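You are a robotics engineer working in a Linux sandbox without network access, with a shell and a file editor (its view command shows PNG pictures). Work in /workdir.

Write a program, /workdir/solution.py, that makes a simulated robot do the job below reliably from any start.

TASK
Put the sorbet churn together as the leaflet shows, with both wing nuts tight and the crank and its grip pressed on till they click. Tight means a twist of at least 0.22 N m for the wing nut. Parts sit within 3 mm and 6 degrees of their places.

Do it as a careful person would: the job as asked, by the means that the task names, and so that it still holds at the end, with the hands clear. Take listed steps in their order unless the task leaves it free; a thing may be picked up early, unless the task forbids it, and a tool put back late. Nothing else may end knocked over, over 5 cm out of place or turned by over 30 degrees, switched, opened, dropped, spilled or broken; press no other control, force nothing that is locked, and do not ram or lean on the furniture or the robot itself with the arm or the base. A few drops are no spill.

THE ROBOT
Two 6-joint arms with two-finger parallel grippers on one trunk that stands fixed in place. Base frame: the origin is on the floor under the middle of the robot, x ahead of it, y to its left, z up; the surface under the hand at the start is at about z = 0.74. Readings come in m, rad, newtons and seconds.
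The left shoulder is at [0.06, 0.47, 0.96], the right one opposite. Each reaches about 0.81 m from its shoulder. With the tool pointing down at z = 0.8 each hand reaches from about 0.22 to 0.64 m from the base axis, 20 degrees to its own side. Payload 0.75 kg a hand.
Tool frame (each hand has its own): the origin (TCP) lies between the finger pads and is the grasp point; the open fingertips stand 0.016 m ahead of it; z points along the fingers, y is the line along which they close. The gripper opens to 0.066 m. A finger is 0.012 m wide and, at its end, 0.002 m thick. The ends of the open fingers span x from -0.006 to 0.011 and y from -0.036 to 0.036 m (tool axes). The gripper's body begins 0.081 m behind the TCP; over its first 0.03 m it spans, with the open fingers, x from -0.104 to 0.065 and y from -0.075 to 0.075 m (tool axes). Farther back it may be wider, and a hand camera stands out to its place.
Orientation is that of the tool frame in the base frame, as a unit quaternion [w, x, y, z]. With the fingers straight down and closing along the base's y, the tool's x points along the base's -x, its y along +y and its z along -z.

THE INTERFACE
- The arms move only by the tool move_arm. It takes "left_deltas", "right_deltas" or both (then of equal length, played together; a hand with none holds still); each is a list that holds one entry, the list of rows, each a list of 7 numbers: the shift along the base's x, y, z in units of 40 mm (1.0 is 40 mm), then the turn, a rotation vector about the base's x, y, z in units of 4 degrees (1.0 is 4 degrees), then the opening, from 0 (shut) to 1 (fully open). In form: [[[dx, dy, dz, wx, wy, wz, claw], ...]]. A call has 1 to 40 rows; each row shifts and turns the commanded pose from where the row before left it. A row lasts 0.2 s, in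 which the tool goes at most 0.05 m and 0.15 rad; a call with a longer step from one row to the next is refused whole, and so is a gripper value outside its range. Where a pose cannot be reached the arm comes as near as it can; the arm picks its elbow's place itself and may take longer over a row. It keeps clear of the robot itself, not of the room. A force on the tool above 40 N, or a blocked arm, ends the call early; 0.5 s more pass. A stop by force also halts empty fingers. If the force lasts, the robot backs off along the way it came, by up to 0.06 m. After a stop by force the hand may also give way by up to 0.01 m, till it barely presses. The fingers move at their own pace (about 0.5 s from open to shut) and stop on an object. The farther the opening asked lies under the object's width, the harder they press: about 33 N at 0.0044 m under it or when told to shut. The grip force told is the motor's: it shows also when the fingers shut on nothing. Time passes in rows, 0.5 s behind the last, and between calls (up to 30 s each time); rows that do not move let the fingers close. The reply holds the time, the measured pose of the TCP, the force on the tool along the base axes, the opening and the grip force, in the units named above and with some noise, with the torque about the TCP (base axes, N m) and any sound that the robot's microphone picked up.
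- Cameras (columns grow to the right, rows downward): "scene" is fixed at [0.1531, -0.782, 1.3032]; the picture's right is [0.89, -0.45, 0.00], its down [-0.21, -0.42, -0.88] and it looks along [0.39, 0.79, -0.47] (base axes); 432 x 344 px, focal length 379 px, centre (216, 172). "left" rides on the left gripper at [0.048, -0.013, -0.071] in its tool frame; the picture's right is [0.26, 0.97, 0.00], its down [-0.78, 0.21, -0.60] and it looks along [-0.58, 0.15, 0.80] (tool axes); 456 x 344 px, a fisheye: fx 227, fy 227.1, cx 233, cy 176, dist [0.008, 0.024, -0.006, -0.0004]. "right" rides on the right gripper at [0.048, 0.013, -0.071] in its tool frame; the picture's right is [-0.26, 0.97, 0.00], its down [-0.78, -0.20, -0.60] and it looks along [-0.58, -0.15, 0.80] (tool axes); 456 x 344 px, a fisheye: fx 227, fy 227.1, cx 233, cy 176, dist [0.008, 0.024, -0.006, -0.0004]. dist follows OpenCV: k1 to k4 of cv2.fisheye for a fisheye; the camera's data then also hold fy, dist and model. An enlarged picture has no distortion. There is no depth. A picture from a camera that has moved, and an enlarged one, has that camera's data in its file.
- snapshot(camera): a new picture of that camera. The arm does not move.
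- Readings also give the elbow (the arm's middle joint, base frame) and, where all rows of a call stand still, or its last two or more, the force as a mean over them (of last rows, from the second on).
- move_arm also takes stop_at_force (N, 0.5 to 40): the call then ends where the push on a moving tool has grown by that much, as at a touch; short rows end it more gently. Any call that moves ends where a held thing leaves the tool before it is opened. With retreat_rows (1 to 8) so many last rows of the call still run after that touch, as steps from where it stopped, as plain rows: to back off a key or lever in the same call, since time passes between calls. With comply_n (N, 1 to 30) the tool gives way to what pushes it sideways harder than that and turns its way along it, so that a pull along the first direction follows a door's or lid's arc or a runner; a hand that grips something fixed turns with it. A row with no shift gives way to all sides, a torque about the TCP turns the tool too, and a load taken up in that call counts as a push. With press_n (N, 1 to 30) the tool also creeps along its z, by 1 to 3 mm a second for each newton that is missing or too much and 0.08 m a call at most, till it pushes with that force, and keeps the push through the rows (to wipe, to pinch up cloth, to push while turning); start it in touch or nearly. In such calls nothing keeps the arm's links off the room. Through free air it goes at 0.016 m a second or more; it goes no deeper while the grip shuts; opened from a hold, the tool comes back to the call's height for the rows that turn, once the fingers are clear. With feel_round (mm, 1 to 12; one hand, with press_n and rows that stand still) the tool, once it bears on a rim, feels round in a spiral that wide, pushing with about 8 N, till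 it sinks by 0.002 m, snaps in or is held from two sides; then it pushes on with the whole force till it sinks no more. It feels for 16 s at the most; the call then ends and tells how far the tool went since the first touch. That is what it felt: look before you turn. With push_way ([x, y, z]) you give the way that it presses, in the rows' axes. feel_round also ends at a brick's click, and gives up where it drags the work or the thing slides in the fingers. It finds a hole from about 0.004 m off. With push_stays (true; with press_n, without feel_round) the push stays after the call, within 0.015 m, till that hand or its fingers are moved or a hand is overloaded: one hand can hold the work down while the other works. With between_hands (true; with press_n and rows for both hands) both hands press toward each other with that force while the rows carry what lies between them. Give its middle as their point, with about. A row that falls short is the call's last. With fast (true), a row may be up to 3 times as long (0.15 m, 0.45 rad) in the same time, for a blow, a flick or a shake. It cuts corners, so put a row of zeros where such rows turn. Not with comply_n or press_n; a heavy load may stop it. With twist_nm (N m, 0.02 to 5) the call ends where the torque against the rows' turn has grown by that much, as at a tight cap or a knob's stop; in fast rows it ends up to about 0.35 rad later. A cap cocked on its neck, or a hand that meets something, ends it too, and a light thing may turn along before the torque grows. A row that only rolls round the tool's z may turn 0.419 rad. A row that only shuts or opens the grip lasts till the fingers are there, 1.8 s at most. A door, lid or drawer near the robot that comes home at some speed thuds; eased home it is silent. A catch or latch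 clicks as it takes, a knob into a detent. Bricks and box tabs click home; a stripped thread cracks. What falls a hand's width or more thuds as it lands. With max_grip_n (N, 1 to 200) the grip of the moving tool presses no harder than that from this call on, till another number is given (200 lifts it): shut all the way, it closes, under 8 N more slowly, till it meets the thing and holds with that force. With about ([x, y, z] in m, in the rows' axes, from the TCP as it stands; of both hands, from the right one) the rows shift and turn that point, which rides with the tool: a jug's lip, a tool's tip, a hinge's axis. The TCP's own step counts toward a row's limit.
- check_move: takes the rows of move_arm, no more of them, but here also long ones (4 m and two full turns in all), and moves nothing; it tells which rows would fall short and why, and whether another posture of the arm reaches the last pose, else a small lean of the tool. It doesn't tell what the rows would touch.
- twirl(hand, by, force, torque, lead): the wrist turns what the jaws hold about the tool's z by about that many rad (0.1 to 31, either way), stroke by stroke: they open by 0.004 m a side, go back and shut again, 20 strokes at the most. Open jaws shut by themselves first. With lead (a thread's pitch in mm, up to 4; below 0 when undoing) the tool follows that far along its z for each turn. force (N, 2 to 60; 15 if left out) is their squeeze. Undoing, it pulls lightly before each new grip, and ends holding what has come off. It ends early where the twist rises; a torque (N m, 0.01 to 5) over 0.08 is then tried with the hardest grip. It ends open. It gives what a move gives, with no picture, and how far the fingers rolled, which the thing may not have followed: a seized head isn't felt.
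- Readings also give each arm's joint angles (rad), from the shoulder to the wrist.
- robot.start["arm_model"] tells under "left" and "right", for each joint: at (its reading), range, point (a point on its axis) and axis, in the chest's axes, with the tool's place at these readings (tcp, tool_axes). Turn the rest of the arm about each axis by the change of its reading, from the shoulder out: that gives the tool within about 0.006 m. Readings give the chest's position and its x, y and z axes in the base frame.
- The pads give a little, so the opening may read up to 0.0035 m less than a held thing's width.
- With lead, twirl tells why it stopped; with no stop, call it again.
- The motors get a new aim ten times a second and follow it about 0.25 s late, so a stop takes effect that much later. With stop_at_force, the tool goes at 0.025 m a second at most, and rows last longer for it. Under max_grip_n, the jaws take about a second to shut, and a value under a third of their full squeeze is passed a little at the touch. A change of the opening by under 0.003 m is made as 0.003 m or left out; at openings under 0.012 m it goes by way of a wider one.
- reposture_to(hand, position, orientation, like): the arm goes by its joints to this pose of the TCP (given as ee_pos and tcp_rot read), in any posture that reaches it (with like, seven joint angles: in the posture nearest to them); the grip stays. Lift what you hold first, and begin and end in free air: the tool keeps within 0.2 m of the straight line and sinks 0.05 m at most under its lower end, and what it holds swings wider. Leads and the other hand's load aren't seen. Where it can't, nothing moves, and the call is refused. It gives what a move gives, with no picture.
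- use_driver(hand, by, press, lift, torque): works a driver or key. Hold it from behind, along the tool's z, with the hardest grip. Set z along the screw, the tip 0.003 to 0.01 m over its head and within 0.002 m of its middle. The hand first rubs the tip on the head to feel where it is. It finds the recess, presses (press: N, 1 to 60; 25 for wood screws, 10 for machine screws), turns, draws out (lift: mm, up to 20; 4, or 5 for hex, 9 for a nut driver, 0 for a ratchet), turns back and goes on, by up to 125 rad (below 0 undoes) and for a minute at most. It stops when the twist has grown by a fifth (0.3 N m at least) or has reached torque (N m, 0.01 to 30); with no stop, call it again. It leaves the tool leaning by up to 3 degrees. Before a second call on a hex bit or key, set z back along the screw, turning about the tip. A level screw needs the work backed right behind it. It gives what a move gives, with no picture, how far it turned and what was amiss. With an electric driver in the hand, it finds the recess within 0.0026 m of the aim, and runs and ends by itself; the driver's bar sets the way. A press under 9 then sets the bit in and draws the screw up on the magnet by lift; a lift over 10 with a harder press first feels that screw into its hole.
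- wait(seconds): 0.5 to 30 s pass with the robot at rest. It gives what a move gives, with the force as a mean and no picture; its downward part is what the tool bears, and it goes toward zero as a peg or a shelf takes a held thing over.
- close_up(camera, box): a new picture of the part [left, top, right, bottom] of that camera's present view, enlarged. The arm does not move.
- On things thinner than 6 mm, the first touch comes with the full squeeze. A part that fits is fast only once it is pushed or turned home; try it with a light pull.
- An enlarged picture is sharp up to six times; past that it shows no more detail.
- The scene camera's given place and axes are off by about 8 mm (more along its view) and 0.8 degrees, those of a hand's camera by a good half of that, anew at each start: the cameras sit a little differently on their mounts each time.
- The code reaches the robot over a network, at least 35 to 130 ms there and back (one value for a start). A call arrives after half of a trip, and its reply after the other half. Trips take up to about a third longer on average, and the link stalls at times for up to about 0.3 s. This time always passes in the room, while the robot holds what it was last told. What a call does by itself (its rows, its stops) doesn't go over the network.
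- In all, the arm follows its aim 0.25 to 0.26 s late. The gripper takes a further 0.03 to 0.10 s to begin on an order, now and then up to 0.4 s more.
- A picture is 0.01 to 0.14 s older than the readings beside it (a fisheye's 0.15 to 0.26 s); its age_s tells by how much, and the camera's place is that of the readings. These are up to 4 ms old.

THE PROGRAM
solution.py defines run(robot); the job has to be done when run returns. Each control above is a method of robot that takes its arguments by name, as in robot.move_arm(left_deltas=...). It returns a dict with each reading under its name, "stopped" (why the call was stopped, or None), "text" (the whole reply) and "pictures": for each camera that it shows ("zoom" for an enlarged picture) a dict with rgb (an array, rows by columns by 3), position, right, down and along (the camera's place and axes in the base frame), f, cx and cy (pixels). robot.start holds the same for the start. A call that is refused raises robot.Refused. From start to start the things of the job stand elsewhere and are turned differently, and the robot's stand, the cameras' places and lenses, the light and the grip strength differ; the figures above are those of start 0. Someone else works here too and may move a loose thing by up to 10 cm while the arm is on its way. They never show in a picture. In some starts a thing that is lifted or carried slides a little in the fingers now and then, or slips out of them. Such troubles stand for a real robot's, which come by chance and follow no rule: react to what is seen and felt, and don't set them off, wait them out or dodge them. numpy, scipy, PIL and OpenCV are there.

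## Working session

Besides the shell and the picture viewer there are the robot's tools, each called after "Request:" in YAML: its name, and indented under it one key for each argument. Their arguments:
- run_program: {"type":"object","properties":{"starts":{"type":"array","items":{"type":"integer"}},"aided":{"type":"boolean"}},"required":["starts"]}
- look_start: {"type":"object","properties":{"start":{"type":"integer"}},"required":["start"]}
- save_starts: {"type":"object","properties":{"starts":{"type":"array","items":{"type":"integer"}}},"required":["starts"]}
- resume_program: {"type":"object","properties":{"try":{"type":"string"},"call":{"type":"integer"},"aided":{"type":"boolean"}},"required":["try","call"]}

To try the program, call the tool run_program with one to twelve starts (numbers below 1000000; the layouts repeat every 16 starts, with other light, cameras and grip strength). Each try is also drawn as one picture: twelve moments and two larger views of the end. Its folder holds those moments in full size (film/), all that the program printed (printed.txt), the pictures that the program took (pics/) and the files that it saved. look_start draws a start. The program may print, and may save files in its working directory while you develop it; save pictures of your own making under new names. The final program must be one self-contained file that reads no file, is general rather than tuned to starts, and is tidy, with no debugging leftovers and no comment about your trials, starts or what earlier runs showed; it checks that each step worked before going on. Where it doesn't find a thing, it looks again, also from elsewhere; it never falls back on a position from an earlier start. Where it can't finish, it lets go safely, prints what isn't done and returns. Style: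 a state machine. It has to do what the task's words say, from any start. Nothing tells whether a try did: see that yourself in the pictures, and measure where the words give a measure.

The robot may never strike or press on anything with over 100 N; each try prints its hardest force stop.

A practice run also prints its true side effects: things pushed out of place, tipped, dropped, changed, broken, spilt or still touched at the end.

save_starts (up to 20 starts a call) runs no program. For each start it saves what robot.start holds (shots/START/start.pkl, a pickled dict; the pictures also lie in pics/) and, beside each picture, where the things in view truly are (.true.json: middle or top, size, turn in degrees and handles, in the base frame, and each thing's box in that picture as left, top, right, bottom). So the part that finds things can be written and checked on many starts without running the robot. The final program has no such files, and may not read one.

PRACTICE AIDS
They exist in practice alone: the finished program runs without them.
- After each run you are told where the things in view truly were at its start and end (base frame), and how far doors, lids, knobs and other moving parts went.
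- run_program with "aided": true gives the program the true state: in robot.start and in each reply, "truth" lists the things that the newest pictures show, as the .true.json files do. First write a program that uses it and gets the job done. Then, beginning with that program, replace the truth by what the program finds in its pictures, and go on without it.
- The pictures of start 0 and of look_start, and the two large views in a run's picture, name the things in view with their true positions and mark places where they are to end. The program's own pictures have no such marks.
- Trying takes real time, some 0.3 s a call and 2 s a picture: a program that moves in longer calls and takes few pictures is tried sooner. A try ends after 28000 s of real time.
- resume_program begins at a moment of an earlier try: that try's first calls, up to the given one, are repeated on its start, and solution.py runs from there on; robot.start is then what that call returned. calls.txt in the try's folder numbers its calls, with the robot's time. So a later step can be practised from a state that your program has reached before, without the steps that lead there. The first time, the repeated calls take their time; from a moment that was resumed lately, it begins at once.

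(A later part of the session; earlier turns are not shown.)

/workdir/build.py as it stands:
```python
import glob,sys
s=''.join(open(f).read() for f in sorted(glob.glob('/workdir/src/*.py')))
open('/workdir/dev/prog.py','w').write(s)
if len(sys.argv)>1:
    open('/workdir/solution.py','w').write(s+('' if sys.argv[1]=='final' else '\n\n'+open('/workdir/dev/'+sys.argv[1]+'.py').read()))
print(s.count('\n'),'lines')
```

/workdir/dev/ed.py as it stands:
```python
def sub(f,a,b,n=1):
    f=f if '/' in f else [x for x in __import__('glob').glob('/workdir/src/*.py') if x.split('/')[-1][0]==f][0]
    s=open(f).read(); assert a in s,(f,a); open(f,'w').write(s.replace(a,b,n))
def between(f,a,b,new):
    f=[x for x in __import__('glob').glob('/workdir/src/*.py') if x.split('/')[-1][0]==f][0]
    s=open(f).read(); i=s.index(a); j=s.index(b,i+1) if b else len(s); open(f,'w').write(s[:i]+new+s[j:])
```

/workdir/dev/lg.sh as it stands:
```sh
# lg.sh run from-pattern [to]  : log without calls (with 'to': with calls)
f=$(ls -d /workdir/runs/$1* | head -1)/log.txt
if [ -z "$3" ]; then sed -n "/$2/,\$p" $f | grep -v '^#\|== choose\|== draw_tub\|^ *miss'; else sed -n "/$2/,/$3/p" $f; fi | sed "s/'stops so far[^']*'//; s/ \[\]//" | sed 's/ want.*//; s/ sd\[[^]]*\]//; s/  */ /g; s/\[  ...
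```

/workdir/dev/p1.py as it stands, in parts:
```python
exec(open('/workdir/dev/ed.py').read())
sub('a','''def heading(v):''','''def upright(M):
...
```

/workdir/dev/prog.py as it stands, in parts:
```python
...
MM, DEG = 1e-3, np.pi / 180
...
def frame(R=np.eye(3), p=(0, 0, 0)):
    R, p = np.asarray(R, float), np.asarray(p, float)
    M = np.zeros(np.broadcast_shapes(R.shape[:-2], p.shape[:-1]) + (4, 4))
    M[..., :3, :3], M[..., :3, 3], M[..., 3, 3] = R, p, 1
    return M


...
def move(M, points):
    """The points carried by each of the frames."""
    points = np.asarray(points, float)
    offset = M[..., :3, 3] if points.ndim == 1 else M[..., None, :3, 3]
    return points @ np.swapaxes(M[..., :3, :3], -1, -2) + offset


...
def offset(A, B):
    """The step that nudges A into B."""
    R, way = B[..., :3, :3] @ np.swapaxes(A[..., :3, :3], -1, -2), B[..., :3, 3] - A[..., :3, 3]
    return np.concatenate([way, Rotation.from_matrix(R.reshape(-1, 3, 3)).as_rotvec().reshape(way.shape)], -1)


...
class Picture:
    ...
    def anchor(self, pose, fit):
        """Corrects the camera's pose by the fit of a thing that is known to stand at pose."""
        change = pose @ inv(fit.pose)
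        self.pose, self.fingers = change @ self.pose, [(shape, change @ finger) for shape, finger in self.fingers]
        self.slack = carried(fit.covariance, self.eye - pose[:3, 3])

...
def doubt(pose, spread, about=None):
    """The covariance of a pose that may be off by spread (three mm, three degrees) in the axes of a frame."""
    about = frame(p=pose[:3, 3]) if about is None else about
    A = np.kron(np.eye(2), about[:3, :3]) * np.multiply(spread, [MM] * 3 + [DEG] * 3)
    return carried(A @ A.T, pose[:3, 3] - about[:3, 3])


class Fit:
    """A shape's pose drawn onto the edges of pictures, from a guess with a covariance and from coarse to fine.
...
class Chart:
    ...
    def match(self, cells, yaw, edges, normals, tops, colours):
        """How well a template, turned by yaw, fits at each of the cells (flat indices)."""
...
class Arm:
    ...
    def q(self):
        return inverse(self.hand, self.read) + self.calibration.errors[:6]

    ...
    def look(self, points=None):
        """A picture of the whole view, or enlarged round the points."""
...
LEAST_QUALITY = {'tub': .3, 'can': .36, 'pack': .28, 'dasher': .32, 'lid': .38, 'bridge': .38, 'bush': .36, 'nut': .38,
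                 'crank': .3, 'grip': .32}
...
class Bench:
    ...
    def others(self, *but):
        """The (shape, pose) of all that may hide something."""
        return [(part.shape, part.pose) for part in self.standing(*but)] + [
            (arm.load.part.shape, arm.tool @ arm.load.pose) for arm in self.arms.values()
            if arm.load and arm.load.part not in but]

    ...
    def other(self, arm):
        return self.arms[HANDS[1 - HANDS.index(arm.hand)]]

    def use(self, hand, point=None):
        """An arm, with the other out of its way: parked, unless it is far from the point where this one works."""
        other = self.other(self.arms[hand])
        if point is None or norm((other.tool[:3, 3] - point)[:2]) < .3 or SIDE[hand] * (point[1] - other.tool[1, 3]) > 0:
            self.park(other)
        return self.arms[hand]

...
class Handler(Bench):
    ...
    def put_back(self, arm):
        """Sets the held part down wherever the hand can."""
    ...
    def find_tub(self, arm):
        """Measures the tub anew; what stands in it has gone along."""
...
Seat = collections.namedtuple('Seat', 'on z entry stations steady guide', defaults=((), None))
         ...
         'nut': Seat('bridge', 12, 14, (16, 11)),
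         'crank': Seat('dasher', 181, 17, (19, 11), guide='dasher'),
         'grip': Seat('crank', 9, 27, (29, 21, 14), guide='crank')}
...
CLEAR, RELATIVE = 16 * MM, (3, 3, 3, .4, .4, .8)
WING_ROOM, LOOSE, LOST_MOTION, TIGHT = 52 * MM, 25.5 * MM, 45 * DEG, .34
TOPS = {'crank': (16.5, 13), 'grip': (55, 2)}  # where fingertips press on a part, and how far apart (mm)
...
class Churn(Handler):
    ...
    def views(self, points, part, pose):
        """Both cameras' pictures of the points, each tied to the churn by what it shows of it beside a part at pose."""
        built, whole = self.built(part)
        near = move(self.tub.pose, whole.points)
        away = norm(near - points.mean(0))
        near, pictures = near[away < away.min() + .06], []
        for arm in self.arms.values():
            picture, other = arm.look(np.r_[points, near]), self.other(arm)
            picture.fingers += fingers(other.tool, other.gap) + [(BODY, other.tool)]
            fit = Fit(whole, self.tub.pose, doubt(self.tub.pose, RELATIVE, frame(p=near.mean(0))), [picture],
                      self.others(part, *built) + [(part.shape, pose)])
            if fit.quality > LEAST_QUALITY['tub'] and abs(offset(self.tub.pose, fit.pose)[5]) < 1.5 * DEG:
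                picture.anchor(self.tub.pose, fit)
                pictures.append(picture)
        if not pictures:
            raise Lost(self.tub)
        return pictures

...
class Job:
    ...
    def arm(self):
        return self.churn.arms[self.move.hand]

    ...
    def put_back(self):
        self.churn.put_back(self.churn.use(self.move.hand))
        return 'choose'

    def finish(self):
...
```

```bash
cd /workdir && W=200 sh dev/lg.sh 041_start0 '#927 ' '== choose' | grep -v "fit.* q0\.[0-3]" | head -30; W=200 sh dev/lg.sh 041_start0 '== choose' | grep -v "fit.* nut" | head -90
```

```text
#927 t1090 r {'twist_nm': 0.12} n14 d[0 0 0] p[332.5 -19.6 942.4] F[5.1 8.3 3.0] T0.03 q2.78 gap25.2 [ 'stopped in row 14 (right hand): the torque grew by the amount asked; the commanded pose is now t
#928 t1091 r n1 d[0 0 0] p[332.6 -19.5 942.4] F[5.1 8.5 2.0] T0.0 q2.78 gap52.2
#929 t1092 r n1 d[0.4 0.7 16.5] p[332.6 -19.3 951.2] F[-1.0 -2.3 -4.9] T-0.02 q2.78 gap52.2 miss[0 -0.2 1.2 0.2 0 0]
#930 t1093 wait r {'seconds': 0.5} n1 d[0 0 0] p[332.7 -19.2 951.7] F[-1.6 -1.5 -5.3] T0.0 q2.78 gap52.2
 fit67 #931 nut q0.53 n198 d[0 0.5 -0.6 0 0.2 3.7] at[333.8 -22 922.7] y123.5
#932 t1094 r n1 d[1.2 -1.4 -12.6] p[334.1 -19.6 947.8] F[4.8 7.8 4.1] T0.0 q2.78 gap52.2 miss[-0.1 -0.3 -4.1 0 0.2 -0.2]
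#933 t1094 r n1 d[-0.4 -0.3 -6.7] p[334 -20.2 942.3] F[3.5 5.9 2.9] T0.01 q2.79 gap52.2 miss[0 0.3 1.4 0 0.2 0.2]
#934 t1097 r n10 d[0 0 0] p[334.7 -21.2 941.8] F[0.9 0.9 2.7] T0.03 q-1.20 gap52.2
#935 t1098 r n1 d[-0.4 1.7 16.1] p[333.1 -18.2 946.5] F[11.2 19.1 1.3] T0.0 q-1.22 gap52.2 miss[0.9 -1.7 -2.8 -0.2 0.2 -0.6]
#936 t1099 r n1 d[0.9 -1.7 -2.8] p[334.1 -20.1 944.5] F[4.6 7.2 -3.9] T0.02 q-1.22 gap52.2 miss[-0.1 0.2 -0.8 -0.3 0.2 -0.3]
#937 t1100 r n1 d[0 0 0] p[334 -20.6 944.8] F[-0.2 1.7 -3.8] T0.0 q-1.22 gap25.2
#938 t1106 r {'twist_nm': 0.34} n40 d[0 0 0] p[336.3 -19.8 948.2] F[5.2 7.4 3.5] T0.15 q-0.16 gap26.1 [ 'stopped in row 24 (right hand): the torque grew by the amount asked; the commanded pose is now 
#939 t1107 r n1 d[0 0 0] p[336.4 -19.7 948.2] F[3.7 7.3 2.9] T0.01 q-0.15 gap52.2
#940 t1108 r n1 d[0.2 0.3 11.3] p[336 -20.2 955.1] F[-4.8 -8.0 -5.6] T-0.01 q-0.15 gap52.2 miss[0.4 0.5 3.1 0.2 -0.1 0]
#941 t1109 wait r {'seconds': 0.5} n1 d[0 0 0] p[336 -20.1 955.4] F[-4.3 -6.5 -4.7] T0.01 q-0.15 gap52.2
 fit68 #942 nut q0.49 n220 d[-0.5 0.3 1.1 0.2 0.5 4.3] at[333.3 -21.7 923.8] y112.4
#943 t1111 r n6 d[0.4 0.6 40.7] p[336.5 -18.6 1003.9] F[-10.5 -16.5 -5.4] T0.02 q-0.15 gap52.2 miss[-0.4 -1.4 6.4 0.8 -0.4 -0.2]
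#944 t1112 r n1 d[0 0 0] p[336.6 -18.6 1003.9] F[-2.1 -2.0 1.0] T0.01 q-0.15 gap66.0
#945 t1114 r n6 d[28.7 -127.6 76.9] p[367.3 -142.4 1074.7] F[10.6 11.8 5.8] T0.02 q-0.25 gap66.0
#946 t1115 wait r {'seconds': 0.5} n1 d[0 0 0] p[367.1 -142.7 1074.8] F[10.2 11.8 4.9] T0.02 q-0.25 gap66.0
 fit69 #947 whole q0.43 n408 d[-2 0.7 0.3 -0.2 0.1 1.5] at[416 -95.4 740.3] y137.9
 fit70 #947 whole q0.44 n405 d[1.9 -1.2 0.4 -0.2 0.2 3] at[415.9 -95.4 740.4] y138.0
 fit73 #947 whole q0.44 n406 d[-0.3 -0.4 0 -0.1 0.1 -0] at[415.6 -95.8 740.4] y138.0
 fit74 #947 whole q0.45 n405 d[-0.3 -0.3 0 -0.2 0 -9.1] at[415.6 -95.6 740.4] y137.9
 fit75 #947 whole q0.44 n404 d[-0.5 0.5 -0.8 0.1 -0.3 8.7] at[415.4 -94.9 739.6] y-42.3
 fit78 #947 whole q0.45 n405 d[-0.1 -0.1 0 0 0 0] at[415.5 -95.7 740.4] y137.9
 fit79 #947 whole q0.45 n411 d[-0.1 -0.4 0.1 -0.1 0.1 9] at[415.5 -96.1 740.5] y137.9
 fit80 #947 whole q0.45 n403 d[-0.2 -0.1 0 -0.1 0.1 -8.9] at[415.3 -95.7 740.4] y138.0
 fit81 #948 whole q0.45 n818 d[-0.1 -0.5 -0.1 -0.1 0.1 -0.1] at[415.4 -96.2 740.3] y137.8

== pick nut right cost3.9 lean20/20 [672.2 -358.1]->[562 -414] #948
== set_down #959
== pick nut right cost0.5 lean0/0 [561.7 -413]->[499.3 -171.2] #969
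== insert #982
 fit88 #987 whole q0.30 n254 d[1.1 1.9 1.2 0.5 -0.2 0.9] at[416.5 -94.2 741.5] y138.8
 fit89 #988 whole q0.34 n388 d[1.4 0.1 -7.4 0.4 0.2 0.8] at[416.8 -96 732.9] y138.6
 fit91 #993 whole q0.32 n228 d[1.3 2.5 0.4 0.5 -0.3 0.4] at[416.7 -93.7 740.7] y138.2
 fit92 #994 whole q0.34 n406 d[0.9 2.8 -6.1 0.6 0.2 0.7] at[416.3 -93.3 734.2] y138.5
 fit94 #1000 whole q0.27 n197 d[2 2.3 -1.4 0 -0.4 0.4] at[417.4 -93.9 739] y138.3
 fit95 #1001 whole q0.31 n412 d[1.8 1.5 -6.9 0.6 0 0.3] at[417.2 -94.7 733.4] y138.2
== screw #1005
 fit150 #1125 whole q0.44 n426 d[0.4 0.8 0.6 -0.2 0.2 -0.4] at[415.8 -95.4 740.6] y137.4
 fit151 #1125 whole q0.45 n428 d[2.2 -1.5 0.8 -0.2 0.3 2.4] at[415.6 -95.7 740.8] y137.4
 fit152 #1125 whole q0.21 n400 d[7.9 3.1 0.9 -0.1 0 1.6] at[429.3 -81.5 700.7] y136.6
 fit153 #1125 whole q0.17 n438 d[9.2 4.8 -1 0.1 -0.2 1.2] at[414.7 -98.9 779.2] y136.2
 fit154 #1125 whole q0.45 n427 d[-0.4 -0.3 0.2 -0.1 0.1 -0] at[415.2 -95.9 741] y137.4
 fit155 #1125 whole q0.45 n430 d[-0.4 -0.3 0.3 -0.1 0.1 -9] at[415.2 -96 741.1] y137.5
 fit156 #1125 whole q0.42 n420 d[-0.5 0.7 -1.2 0.2 -0.3 9] at[415.1 -94.9 739.6] y-42.6
 fit157 #1125 whole q0.28 n404 d[-0.4 0.3 -0.4 0.1 -0.1 3.9] at[415.2 -95.3 740.5] y-56.7
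 fit158 #1125 whole q0.26 n436 d[-0.2 0 -0.1 0 0 -3.3] at[415.4 -95.6 740.7] y152.1
 fit159 #1125 whole q0.45 n429 d[-0.2 -0.2 0 -0.1 0.1 0] at[415 -96.1 741] y137.4
 fit160 #1125 whole q0.45 n429 d[-0.1 -0.3 0.1 0 0.1 9] at[415.1 -96.2 741.2] y137.4
 fit161 #1125 whole q0.46 n430 d[-0.3 -0.1 0.1 -0.1 0 -8.9] at[415 -96 741.1] y137.5
 fit162 #1126 whole q0.45 n866 d[0.2 -0.3 0.1 -0.2 0 -0.1] at[415.2 -96.3 741.2] y137.4
== pick crank right cost9.8 lean0/0 [618.4 -244.3]->[608.5 -380] #1126
 fit163 #1129 crank q0.45 n220 d[0.2 -2.5 1.4 0.7 -0.4 -0.9] at[618.6 -246.7 754.4] y-129.1
 fit164 #1138 crank q0.38 n67 d[3.7 -3.8 2.3 0 -0.9 -2.8] at[621 -249.6 807] y-131.9
 fit165 #1138 crank q0.32 n86 d[2.6 -0.9 -1.4 1.7 2.8 -0.1] at[619.7 -246.5 805.4] y-129.1
 fit166 #1138 crank q0.45 n66 d[4.3 -3.4 4.2 1.1 -1.7 -1.9] at[621.7 -249.3 806.7] y-131.1
 fit167 #1138 crank q0.31 n86 d[3.2 -1.6 -3.5 4.4 5.9 -0.3] at[619.8 -246.8 805.5] y-129.2
 fit168 #1138 crank q0.47 n66 d[4.1 -2.9 6.9 -1.4 -5.2 -1.7] at[621.5 -248.9 807.2] y-130.8
 fit169 #1138 crank q0.28 n74 d[1.9 -0.1 -1.1 3 3.1 -0] at[618 -244.8 809.9] y-128.9
 fit170 #1138 crank q0.32 n85 d[3.3 -1.6 7 -5.2 -7.3 -0.5] at[620.5 -247.4 805.1] y-129.7
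 fit171 #1138 crank q0.34 n56 d[3.9 -1.8 -2.4 3.7 4.4 -1.9] at[619.4 -246 810.6] y-130.8
 fit172 #1138 crank q0.24 n87 d[3.3 -3.4 1.5 -1.7 -2 -2.9] at[620.2 -249 797.4] y-132.3
 fit173 #1138 crank q0.26 n64 d[2.1 -0.1 -3.4 3.1 3.8 1.1] at[616.7 -243.5 811.6] y-127.7
 fit174 #1138 crank q0.25 n85 d[4.5 -4.6 2.4 -3 -3.2 -3.3] at[620.9 -249.8 796.2] y-132.7
 fit175 #1138 crank q0.22 n102 d[0.7 0.4 -0.5 0 0.7 0] at[614.4 -242.3 816.3] y-128.7
 fit176 #1138 crank q0.26 n80 d[5.2 -5 4.5 -5.8 -6.6 -3.2] at[620.9 -249.8 796.3] y-132.7
 fit177 #1138 crank q0.20 n94 d[1.1 0.1 0.6 -1.1 -1.5 0.1] at[613.7 -241.7 819.1] y-128.5
 fit178 #1138 crank q0.29 n81 d[6.1 -5.9 6.5 -8.7 -10.1 -3.4] at[621.1 -250 796.3] y-132.9
== set_down #1138
 fit179 #1141 crank q0.53 n71 d[-1.3 0.9 0.7 -0.3 -0.9 0.6] at[608.3 -376.7 811.3] y-149.0
 fit180 #1148 crank q0.47 n284 d[0.3 -0.4 1.6 0.5 -1 -0.8] at[608.8 -380.4 754.4] y-150.8
== pick crank right cost6.9 lean40/50 [608.8 -380.4]->[362 -339.6] #1148
 fit181 #1151 crank q0.43 n322 d[-0.4 -2.6 1.5 1 -1.6 0.2] at[608.4 -383 755.9] y-150.5
 fit182 #1159 crank q0.55 n160 d[0.4 -1.9 -1.9 0.8 0.4 -0.8] at[610.2 -383.8 806.5] y-151.3
== set_down #1159
 fit183 #1162 crank q0.54 n145 d[1.3 0.2 -2.4 -0.5 0.1 -1.6] at[367.2 -339.3 800.1] y-92.1
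 fit184 #1169 crank q0.42 n108 d[0.9 -0.1 0.7 -0.2 0.3 -0.8] at[362.9 -339.7 740.7] y-90.8
== pick crank right cost0.5 lean0/0 [362.9 -339.7]->[416.5 -94.3] #1169
 fit185 #1172 crank q0.60 n384 d[-0.9 -0.1 0.3 -0.2 -0.1 -0.3] at[362 -339.8 741.1] y-91.1
 fit186 #1180 crank q0.61 n351 d[0.5 -0.2 0.7 0.8 -1.2 0.7] at[362.2 -340.4 794.8] y-90.8
== insert #1180
 fit187 #1183 whole q0.41 n346 d[0.4 -0.4 -0.4 0.2 0 0.2] at[415.6 -96.7 740.8] y137.6
 fit188 #1184 whole q0.36 n406 d[2.4 -0.3 -8.5 0.3 -0.1 0.3] at[417.6 -96.6 732.8] y137.8
 fit189 #1184 crank q0.52 n647 d[0.8 2.4 1.7 2 -0.1 -0.8] at[421.1 -91.2 976.6] y136.4
 fit190 #1184 dasher q0.52 n31 d[0 0 0 0 -0.1 0.1] at[414.9 -94.6 763.6] y46.8
 fit191 #1184 dasher q0.57 n33 d[0 0 0 0 0.4 0.1] at[415.2 -95.5 762.8] y46.8
 fit192 #1188 whole q0.46 n278 d[0.6 -0.8 0 0 -0.2 0.1] at[415.8 -97.2 741.2] y137.5
 fit193 #1189 whole q0.39 n390 d[2.3 -0.3 -8.6 0.4 -0.1 0.2] at[417.4 -96.7 732.7] y137.7
 fit194 #1189 crank q0.51 n637 d[-1 -0.8 0.4 -0.3 0.1 0.5] at[415.3 -96.6 972.3] y137.7
 fit195 #1189 dasher q0.54 n37 d[0 0 0.1 0.1 0 0.2] at[415.2 -95.5 762.8] y47.1
 fit196 #1189 dasher q0.55 n36 d[0 0 0.1 0.1 0.4 -0.3] at[415.2 -95.5 762.8] y46.5
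 fit197 #1193 whole q0.43 n280 d[0.3 -0.7 -0.2 0 0 0] at[415.4 -97 741] y137.5
 fit198 #1194 whole q0.34 n390 d[2.4 -0.2 -8.3 0.3 -0.1 0.2] at[417.5 -96.6 732.9] y137.6
 fit199 #1194 crank q0.54 n649 d[0.1 0 -0.7 0.2 -0.1 0.1] at[416.5 -95.6 964.9] y136.4
 fit200 #1194 dasher q0.50 n26 d[0 0 0 -0.2 0 0.2] at[415.2 -95.5 762.8] y46.7
 fit201 #1194 dasher q0.50 n24 d[0 0 0 0 0.4 0.2] at[415.2 -95.5 762.8] y46.8
== click #1199
== let_go #1203
== check #1206
 fit202 #1208 whole q0.41 n349 d[0 -1.1 -0.2 -0.4 0.3 -0.2] at[415.2 -97.4 741.1] y137.2
 fit203 #1209 whole q0.37 n413 d[2.8 -2.7 -8.7 -0.1 -0.1 0.6] at[418 -99 732.5] y138.1
 fit204 #1209 crank q0.59 n680 d[-0.6 -0.1 0.1 -1.5 1.7 -0] at[416.1 -95 946] y136.9
 fit205 #1209 crank q0.59 n663 d[-0.4 0.3 2.2 0 0.5 -0.1] at[416 -95.1 945.9] y136.9
 CHECK crank miss[-0.4 0.3 2.2 0 0.1 0.1] mid[391.1 -71.6 963.6] tub[415.2 -96.3] y137.4 truth[('crank' [0.392 -0.069 0.962] -133.0 0)][('tub' [0.417 -0.093 0.839] -42.0 0)]
== square #1209
 fit206 #1213 crank q0.60 n383 d[0.5 0.6 -0.5 0.8 0.1 0.1] at[416.6 -94.5 945.5] y137.0
 fit207 #1227 whole q0.38 n422 d[0.6 0.9 0.5 -0.2 0.2 0.1] at[415.8 -95.4 740.5] y137.6
 fit208 #1227 whole q0.39 n423 d[2.9 -1.3 0.6 -0.2 0.1 2.5] at[416 -95.6 740.6] y137.5
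 fit209 #1227 whole q0.15 n392 d[2 -2.6 0.3 0 0 -3.1] at[424.1 -86.3 699.8] y131.9
 fit210 #1227 whole q0.15 n415 d[8.5 4.9 -0.6 0 0 2.3] at[412.7 -100 780] y137.3
 fit211 #1227 whole q0.38 n425 d[-0.4 -0.4 0.2 -0.1 0.1 0.1] at[415.6 -95.9 740.7] y137.5
 fit212 #1227 whole q0.37 n418 d[-0.5 0.9 -1.2 0.2 -0.3 8.8] at[415.5 -94.7 739.3] y-42.7
 fit213 #1227 whole q0.39 n422 d[-0.7 -0.3 0.2 -0.1 0.2 -9] at[415.3 -95.9 740.8] y137.5
 fit214 #1227 whole q0.22 n400 d[-0.6 0.5 0.1 0 -0.1 3.3] at[415.4 -95.1 740.6] y-57.2
 fit215 #1227 whole q0.22 n416 d[-0.3 0 0 0 0 -4.6] at[415.7 -95.6 740.5] y150.8
 fit216 #1227 whole q0.40 n422 d[-0.2 -0.4 0.1 -0.1 0 0] at[415.1 -96.3 740.9] y137.5
```

```bash
cd /workdir && W=200 sh dev/lg.sh 041_start0 'fit216' | grep -v "fit.* nut" | head -70; cat > dev/t60.py <<'EOF'
import re,sys,glob,numpy as np
for f in sorted(glob.glob(f'/workdir/runs/{sys.argv[1]}*/log.txt')):
    part='';D={}
    for l in open(f):
        m=re.match(r'== pick (\w+)',l)
        if m: part=m[1]
        m=re.match(r'  fit\d+ #\d+ whole q([\d.]+)',l)
        if m: D.setdefault(part,[]).append(float(m[1]))
    print(f.split('/')[-2],' '.join(f"{k[:2]}:{min(v):.2f}/{np.quantile(v,.25):.2f}/{np.median(v):.2f}" for k,v in D.items()))
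EOF
python3 dev/t60.py 040
```

```text
 fit216 #1227 whole q0.40 n422 d[-0.2 -0.4 0.1 -0.1 0 0] at[415.1 -96.3 740.9] y137.5
 fit217 #1227 whole q0.40 n425 d[0 -0.4 0 -0.1 0.1 9] at[415.4 -96.3 740.8] y137.5
 fit218 #1227 whole q0.38 n426 d[-0.2 -0.2 0 -0.1 0.1 -8.9] at[415.1 -96 740.8] y137.6
 fit219 #1228 whole q0.41 n774 d[-0.1 -0.1 -0.2 -0.1 0.1 0] at[415 -96.4 740.8] y137.5
== check #1229
 fit220 #1230 whole q0.37 n397 d[-0.1 -0.7 -0.2 -0.4 0 -0.1] at[414.9 -97.1 740.6] y137.5
 fit221 #1232 whole q0.37 n429 d[2.1 -2 -2.3 -0.1 -0.2 0.2] at[417.1 -98.4 738.5] y137.8
 fit222 #1232 crank q0.59 n657 d[-1.2 -1.8 0.1 -0.5 -1.5 0.2] at[415.8 -96.2 945.7] y-132.4
 fit223 #1232 crank q0.59 n659 d[-0.4 -0.7 2.5 0.2 -0.5 0.2] at[415.8 -96.2 945.7] y-132.4
 CHECK crank miss[-0.4 -0.7 2.5 0.3 -0.6 -89.3] mid[392.5 -121.6 962.9] tub[415 -96.4] y137.5 truth[('crank' [0.394 -0.119 0.962] -42.0 0)][('tub' [0.417 -0.093 0.839] -42.0 0)]
== pick grip right cost4.2 lean22/65 [453.7 -325.9]->[367.2 -149.3] #1232
 fit224 #1235 grip q0.54 n149 d[-0.5 -0.8 2 0.2 0.2 -0.7] at[453.2 -326.7 754.2] y54.6
 fit225 #1244 grip q0.48 n128 d[-0.1 0.4 1.7 -1.3 1.8 -0.4] at[453.3 -325.3 811.5] y88.0
== insert #1244
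 fit226 #1247 whole q0.47 n387 d[-0.7 2 1.9 -0.1 0 -0.1] at[414.3 -94.4 742.7] y137.4
 fit227 #1248 whole q0.49 n401 d[-1.1 1.2 -3.8 0.2 0.2 0.2] at[413.8 -95.2 736.9] y137.7
 fit228 #1248 grip q0.52 n152 d[-0.6 -1.1 -2.8 0.6 0.5 1.8] at[369.4 -150.2 998.2] y140.8
 fit229 #1248 crank q0.57 n512 d[-0.1 0.2 0 0.3 0.3 0] at[415.7 -96 945.8] y-132.4
 fit230 #1248 crank q0.57 n515 d[-0.5 -0.5 2.4 0.4 -0.1 0] at[415.7 -96 945.7] y-132.4
 fit231 #1252 whole q0.47 n439 d[0.4 1.1 2.2 0 -0.2 -0.4] at[415.4 -95.3 742.9] y137.2
 fit232 #1253 whole q0.50 n369 d[-1 0.9 -3.9 0.2 0.2 0.2] at[414 -95.4 736.9] y137.7
 fit233 #1253 grip q0.54 n156 d[0.1 1.4 -1.1 1.5 0.6 5] at[368 -147.7 991.2] y142.3
 fit234 #1253 crank q0.56 n536 d[0 0 0 0 0 0] at[415.7 -96.1 945.8] y-132.4
 fit235 #1253 crank q0.56 n536 d[-0.5 -0.6 2.5 0.4 -0.3 0] at[415.7 -96.1 945.7] y-132.4
 fit236 #1258 whole q0.44 n493 d[0.5 2.1 1.8 0 -0.2 -0.1] at[415.5 -94.2 742.6] y137.4
 fit237 #1259 whole q0.52 n350 d[-1.1 0.7 -3.9 0.2 0.2 0.1] at[413.9 -95.7 736.8] y137.7
 fit238 #1259 grip q0.50 n159 d[-0.2 -0.3 1.9 0 -0.3 3.5] at[366.6 -149.5 988.3] y141.1
 fit239 #1259 crank q0.56 n546 d[0 0 0 -0.1 0 0] at[415.7 -96.1 945.8] y-132.4
 fit240 #1259 crank q0.55 n553 d[-0.5 -0.6 2.5 0.3 -0.2 -0] at[415.7 -96.1 945.7] y-132.4
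== click #1266
== let_go #1271
== check #1274
 fit241 #1276 whole q0.46 n264 d[-3.3 -0.2 2 -0.3 0.7 -0.7] at[411.7 -96.6 742.8] y136.9
 fit242 #1277 whole q0.50 n294 d[-0.7 2.9 -2.3 0.1 -0.1 -0.3] at[414.3 -93.5 738.5] y137.2
 fit243 #1277 grip q0.56 n264 d[1 -2 0.2 0.8 0 -1.8] at[366.6 -148.6 953.6] y135.6
 fit244 #1277 grip q0.56 n262 d[-0.5 0.6 -1.2 2.1 0.2 -1.6] at[366.6 -148.7 953.6] y135.8
 CHECK grip miss[-0.5 0.7 -1.2 2.4 0.3 -2] mid[366.7 -149.7 981.1] tub[415 -96.4] y137.5 truth[('grip' [0.367 -0.146 0.981] -54.0 0)][('tub' [0.417 -0.093 0.839] -42.0 0)]
== finish #1277
[('nut' [0.5 -0.168 0.935] -117.0 0) ('nut' [0.334 -0.019 0.935] 114.0 0)] [('tub' [0.417 -0.093 0.839] -42.0 0)]
[('nut' [0.5 -0.168 0.935] -117.0 0) ('nut' [0.334 -0.019 0.935] 114.0 0)] [('tub' [0.417 -0.093 0.839] -42.0 0)]
[('nut' [0.5 -0.168 0.935] -117.0 0) ('nut' [0.334 -0.019 0.935] 114.0 0)] [('tub' [0.417 -0.093 0.839] -42.0 0)]
[('nut' [0.5 -0.168 0.935] -117.0 0) ('nut' [0.334 -0.019 0.935] 114.0 0)] [('tub' [0.417 -0.093 0.839] -42.0 0)]
[('nut' [0.5 -0.168 0.935] -117.0 0) ('nut' [0.334 -0.019 0.935] 113.0 0)] [('tub' [0.417 -0.093 0.839] -42.0 0)]
[('nut' [0.5 -0.168 0.935] -117.0 0) ('nut' [0.334 -0.018 0.935] 109.0 0)] [('tub' [0.417 -0.093 0.839] -42.0 0)]
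[('nut' [0.5 -0.168 0.935] -117.0 0) ('nut' [0.334 -0.018 0.935] 101.0 0)] [('tub' [0.417 -0.093 0.839] -42.0 0)]
[('nut' [0.5 -0.168 0.935] -117.0 0) ('nut' [0.334 -0.018 0.935] 98.0 0)] [('tub' [0.417 -0.093 0.839] -42.0 0)]
[('nut' [0.5 -0.168 0.935] -117.0 0) ('nut' [0.334 -0.018 0.935] 89.0 0)] [('tub' [0.417 -0.093 0.839] -42.0 0)]
[('nut' [0.5 -0.168 0.935] -117.0 0) ('nut' [0.334 -0.018 0.935] 81.0 0)] [('tub' [0.417 -0.093 0.839] -42.0 0)]
[('nut' [0.5 -0.168 0.935] -117.0 0) ('nut' [0.334 -0.018 0.935] 81.0 0)]
040_start0 pa:0.41/0.53/0.56 ca:0.54/0.55/0.56 da:0.53/0.54/0.57 li:0.50/0.51/0.52 br:0.49/0.49/0.52 bu:0.34/0.39/0.48 nu:0.27/0.32/0.37
040_start1 pa:0.40/0.50/0.56 ca:0.52/0.52/0.57 da:0.43/0.53/0.56 li:0.48/0.50/0.51 br:0.47/0.52/0.54 bu:0.44/0.47/0.48 nu:0.24/0.34/0.36 cr:0.23/0.39/0.41 gr:0.26/0.30/0.30
040_start10 pa:0.46/0.52/0.57 ca:0.53/0.54/0.56 da:0.00/0.53/0.56
040_start13 pa:0.00/0.51/0.53 ca:0.48/0.50/0.53 da:0.52/0.52/0.55 li:0.47/0.49/0.50 br:0.47/0.50/0.52 bu:0.39/0.45/0.48 nu:0.24/0.34/0.39
040_start2 pa:0.41/0.51/0.56 ca:0.53/0.53/0.55 da:0.00/0.51/0.53 li:0.50/0.53/0.54 br:0.46/0.49/0.52 bu:0.47/0.48/0.48 nu:0.10/0.33/0.41
040_start3 
040_start4 pa:0.42/0.56/0.58 ca:0.50/0.51/0.54 da:0.44/0.50/0.55 li:0.50/0.52/0.54 br:0.49/0.51/0.53 bu:0.46/0.46/0.47 nu:0.37/0.42/0.42
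040_start5 pa:0.37/0.46/0.57 ca:0.52/0.53/0.56
040_start6 pa:0.45/0.54/0.57 ca:0.50/0.52/0.52 da:0.53/0.55/0.57 li:0.49/0.50/0.52 br:0.48/0.52/0.52 bu:0.48/0.49/0.51 nu:0.25/0.36/0.40 cr:0.44/0.45/0.46 gr:0.45/0.47/0.47
040_start7 pa:0.42/0.52/0.56 ca:0.52/0.52/0.52 da:0.52/0.52/0.54 li:0.47/0.50/0.51 br:0.48/0.48/0.51 bu:0.46/0.48/0.49 nu:0.07/0.37/0.43 cr:0.41/0.42/0.42 gr:0.44/0.48/0.52
```

```bash
cd /workdir && grep -c crack runs/041_start0/log.txt; tail -32 runs/041_start0/log.txt | grep "^#" | sed 's/.*T\([-0-9.]*\) q\([-0-9.]*\).*/\1@\2/' | tr '\n' ' '; python3 - <<'EOF'
exec(open('/workdir/dev/ed.py').read())
sub('h',"Seat('dasher', 181, 17, (19, 11)","Seat('dasher', 182.5, 16, (18, 10)")
sub('h',"45 * DEG, .34","41 * DEG, .34")
sub('h','''            fit = Fit(whole, self.tub.pose, doubt(self.tub.pose, RELATIVE, frame(p=near.mean(0))), [picture],
                      self.others(part, *built) + [(part.shape, pose)])
            if fit.quality > LEAST_QUALITY['tub'] and abs(offset(self.tub.pose, fit.pose)[5]) < 1.5 * DEG:
                picture.anchor(self.tub.pose, fit)
                pictures.append(picture)
''','''            for coarse in (3 * MM, 6 * MM):
                fit = Fit(whole, self.tub.pose, doubt(self.tub.pose, RELATIVE, frame(p=near.mean(0))), [picture],
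                          self.others(part, *built) + [(part.shape, pose)], coarse)
                if abs(offset(self.tub.pose, fit.pose)[5]) < 1.5 * DEG and fit.quality > (best.quality if best else .25):
                    best = fit
                if fit.quality > .4:
                    break
            if best:
                picture.anchor(self.tub.pose, best)
                pictures.append(picture)
''')
sub('h',"picture, other = arm.look(np.r_[points, near]), self.other(arm)","picture, other, best = arm.look(np.r_[points, near]), self.other(arm), None")
sub('i','''        self.churn.put_back(self.churn.use(self.move.hand))
''','''        self.churn.put_back(self.churn.use(self.move.hand))
        self.churn.find_tub(self.arm)
''')
EOF
cat > dev/cfg.py <<'EOF'
def stop(job): return sum(job.mishaps.values())>12
EOF
python3 build.py e2; python3 -m pyflakes dev/prog.py 2>&1 | head
```

```text
0
0.84@-0.31 0.65@-0.19 0.61@-0.18 0.69@-0.09 1.04@-0.02 0.98@-0.02 1.2@0.05 1.38@0.14 1.32@0.14 1.56@0.22 1.75@0.30 1.58@0.31 0.05@0.49 0.01@0.49 2307 lines
python3.13: No module named pyflakes
```

```bash
cd /workdir && sed -i 's/41 \* DEG, .34/41 * DEG, .4/' src/h_churn.py && python3 build.py e2 && rm -rf src_042 && cp -r src src_042 && python3 dev/sim.py 8
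```

```text
2307 lines
8 17s caR0_0 paR0_0 paL0_0 drawr40e1.18 caR0>0 paR0>0 paR0>0 paR20>20 paL30>30 daL1>90 liR5>5 brL30>30 buR0>0 nuR0>0 nuR0>0 crR0>0 grR47>40
```

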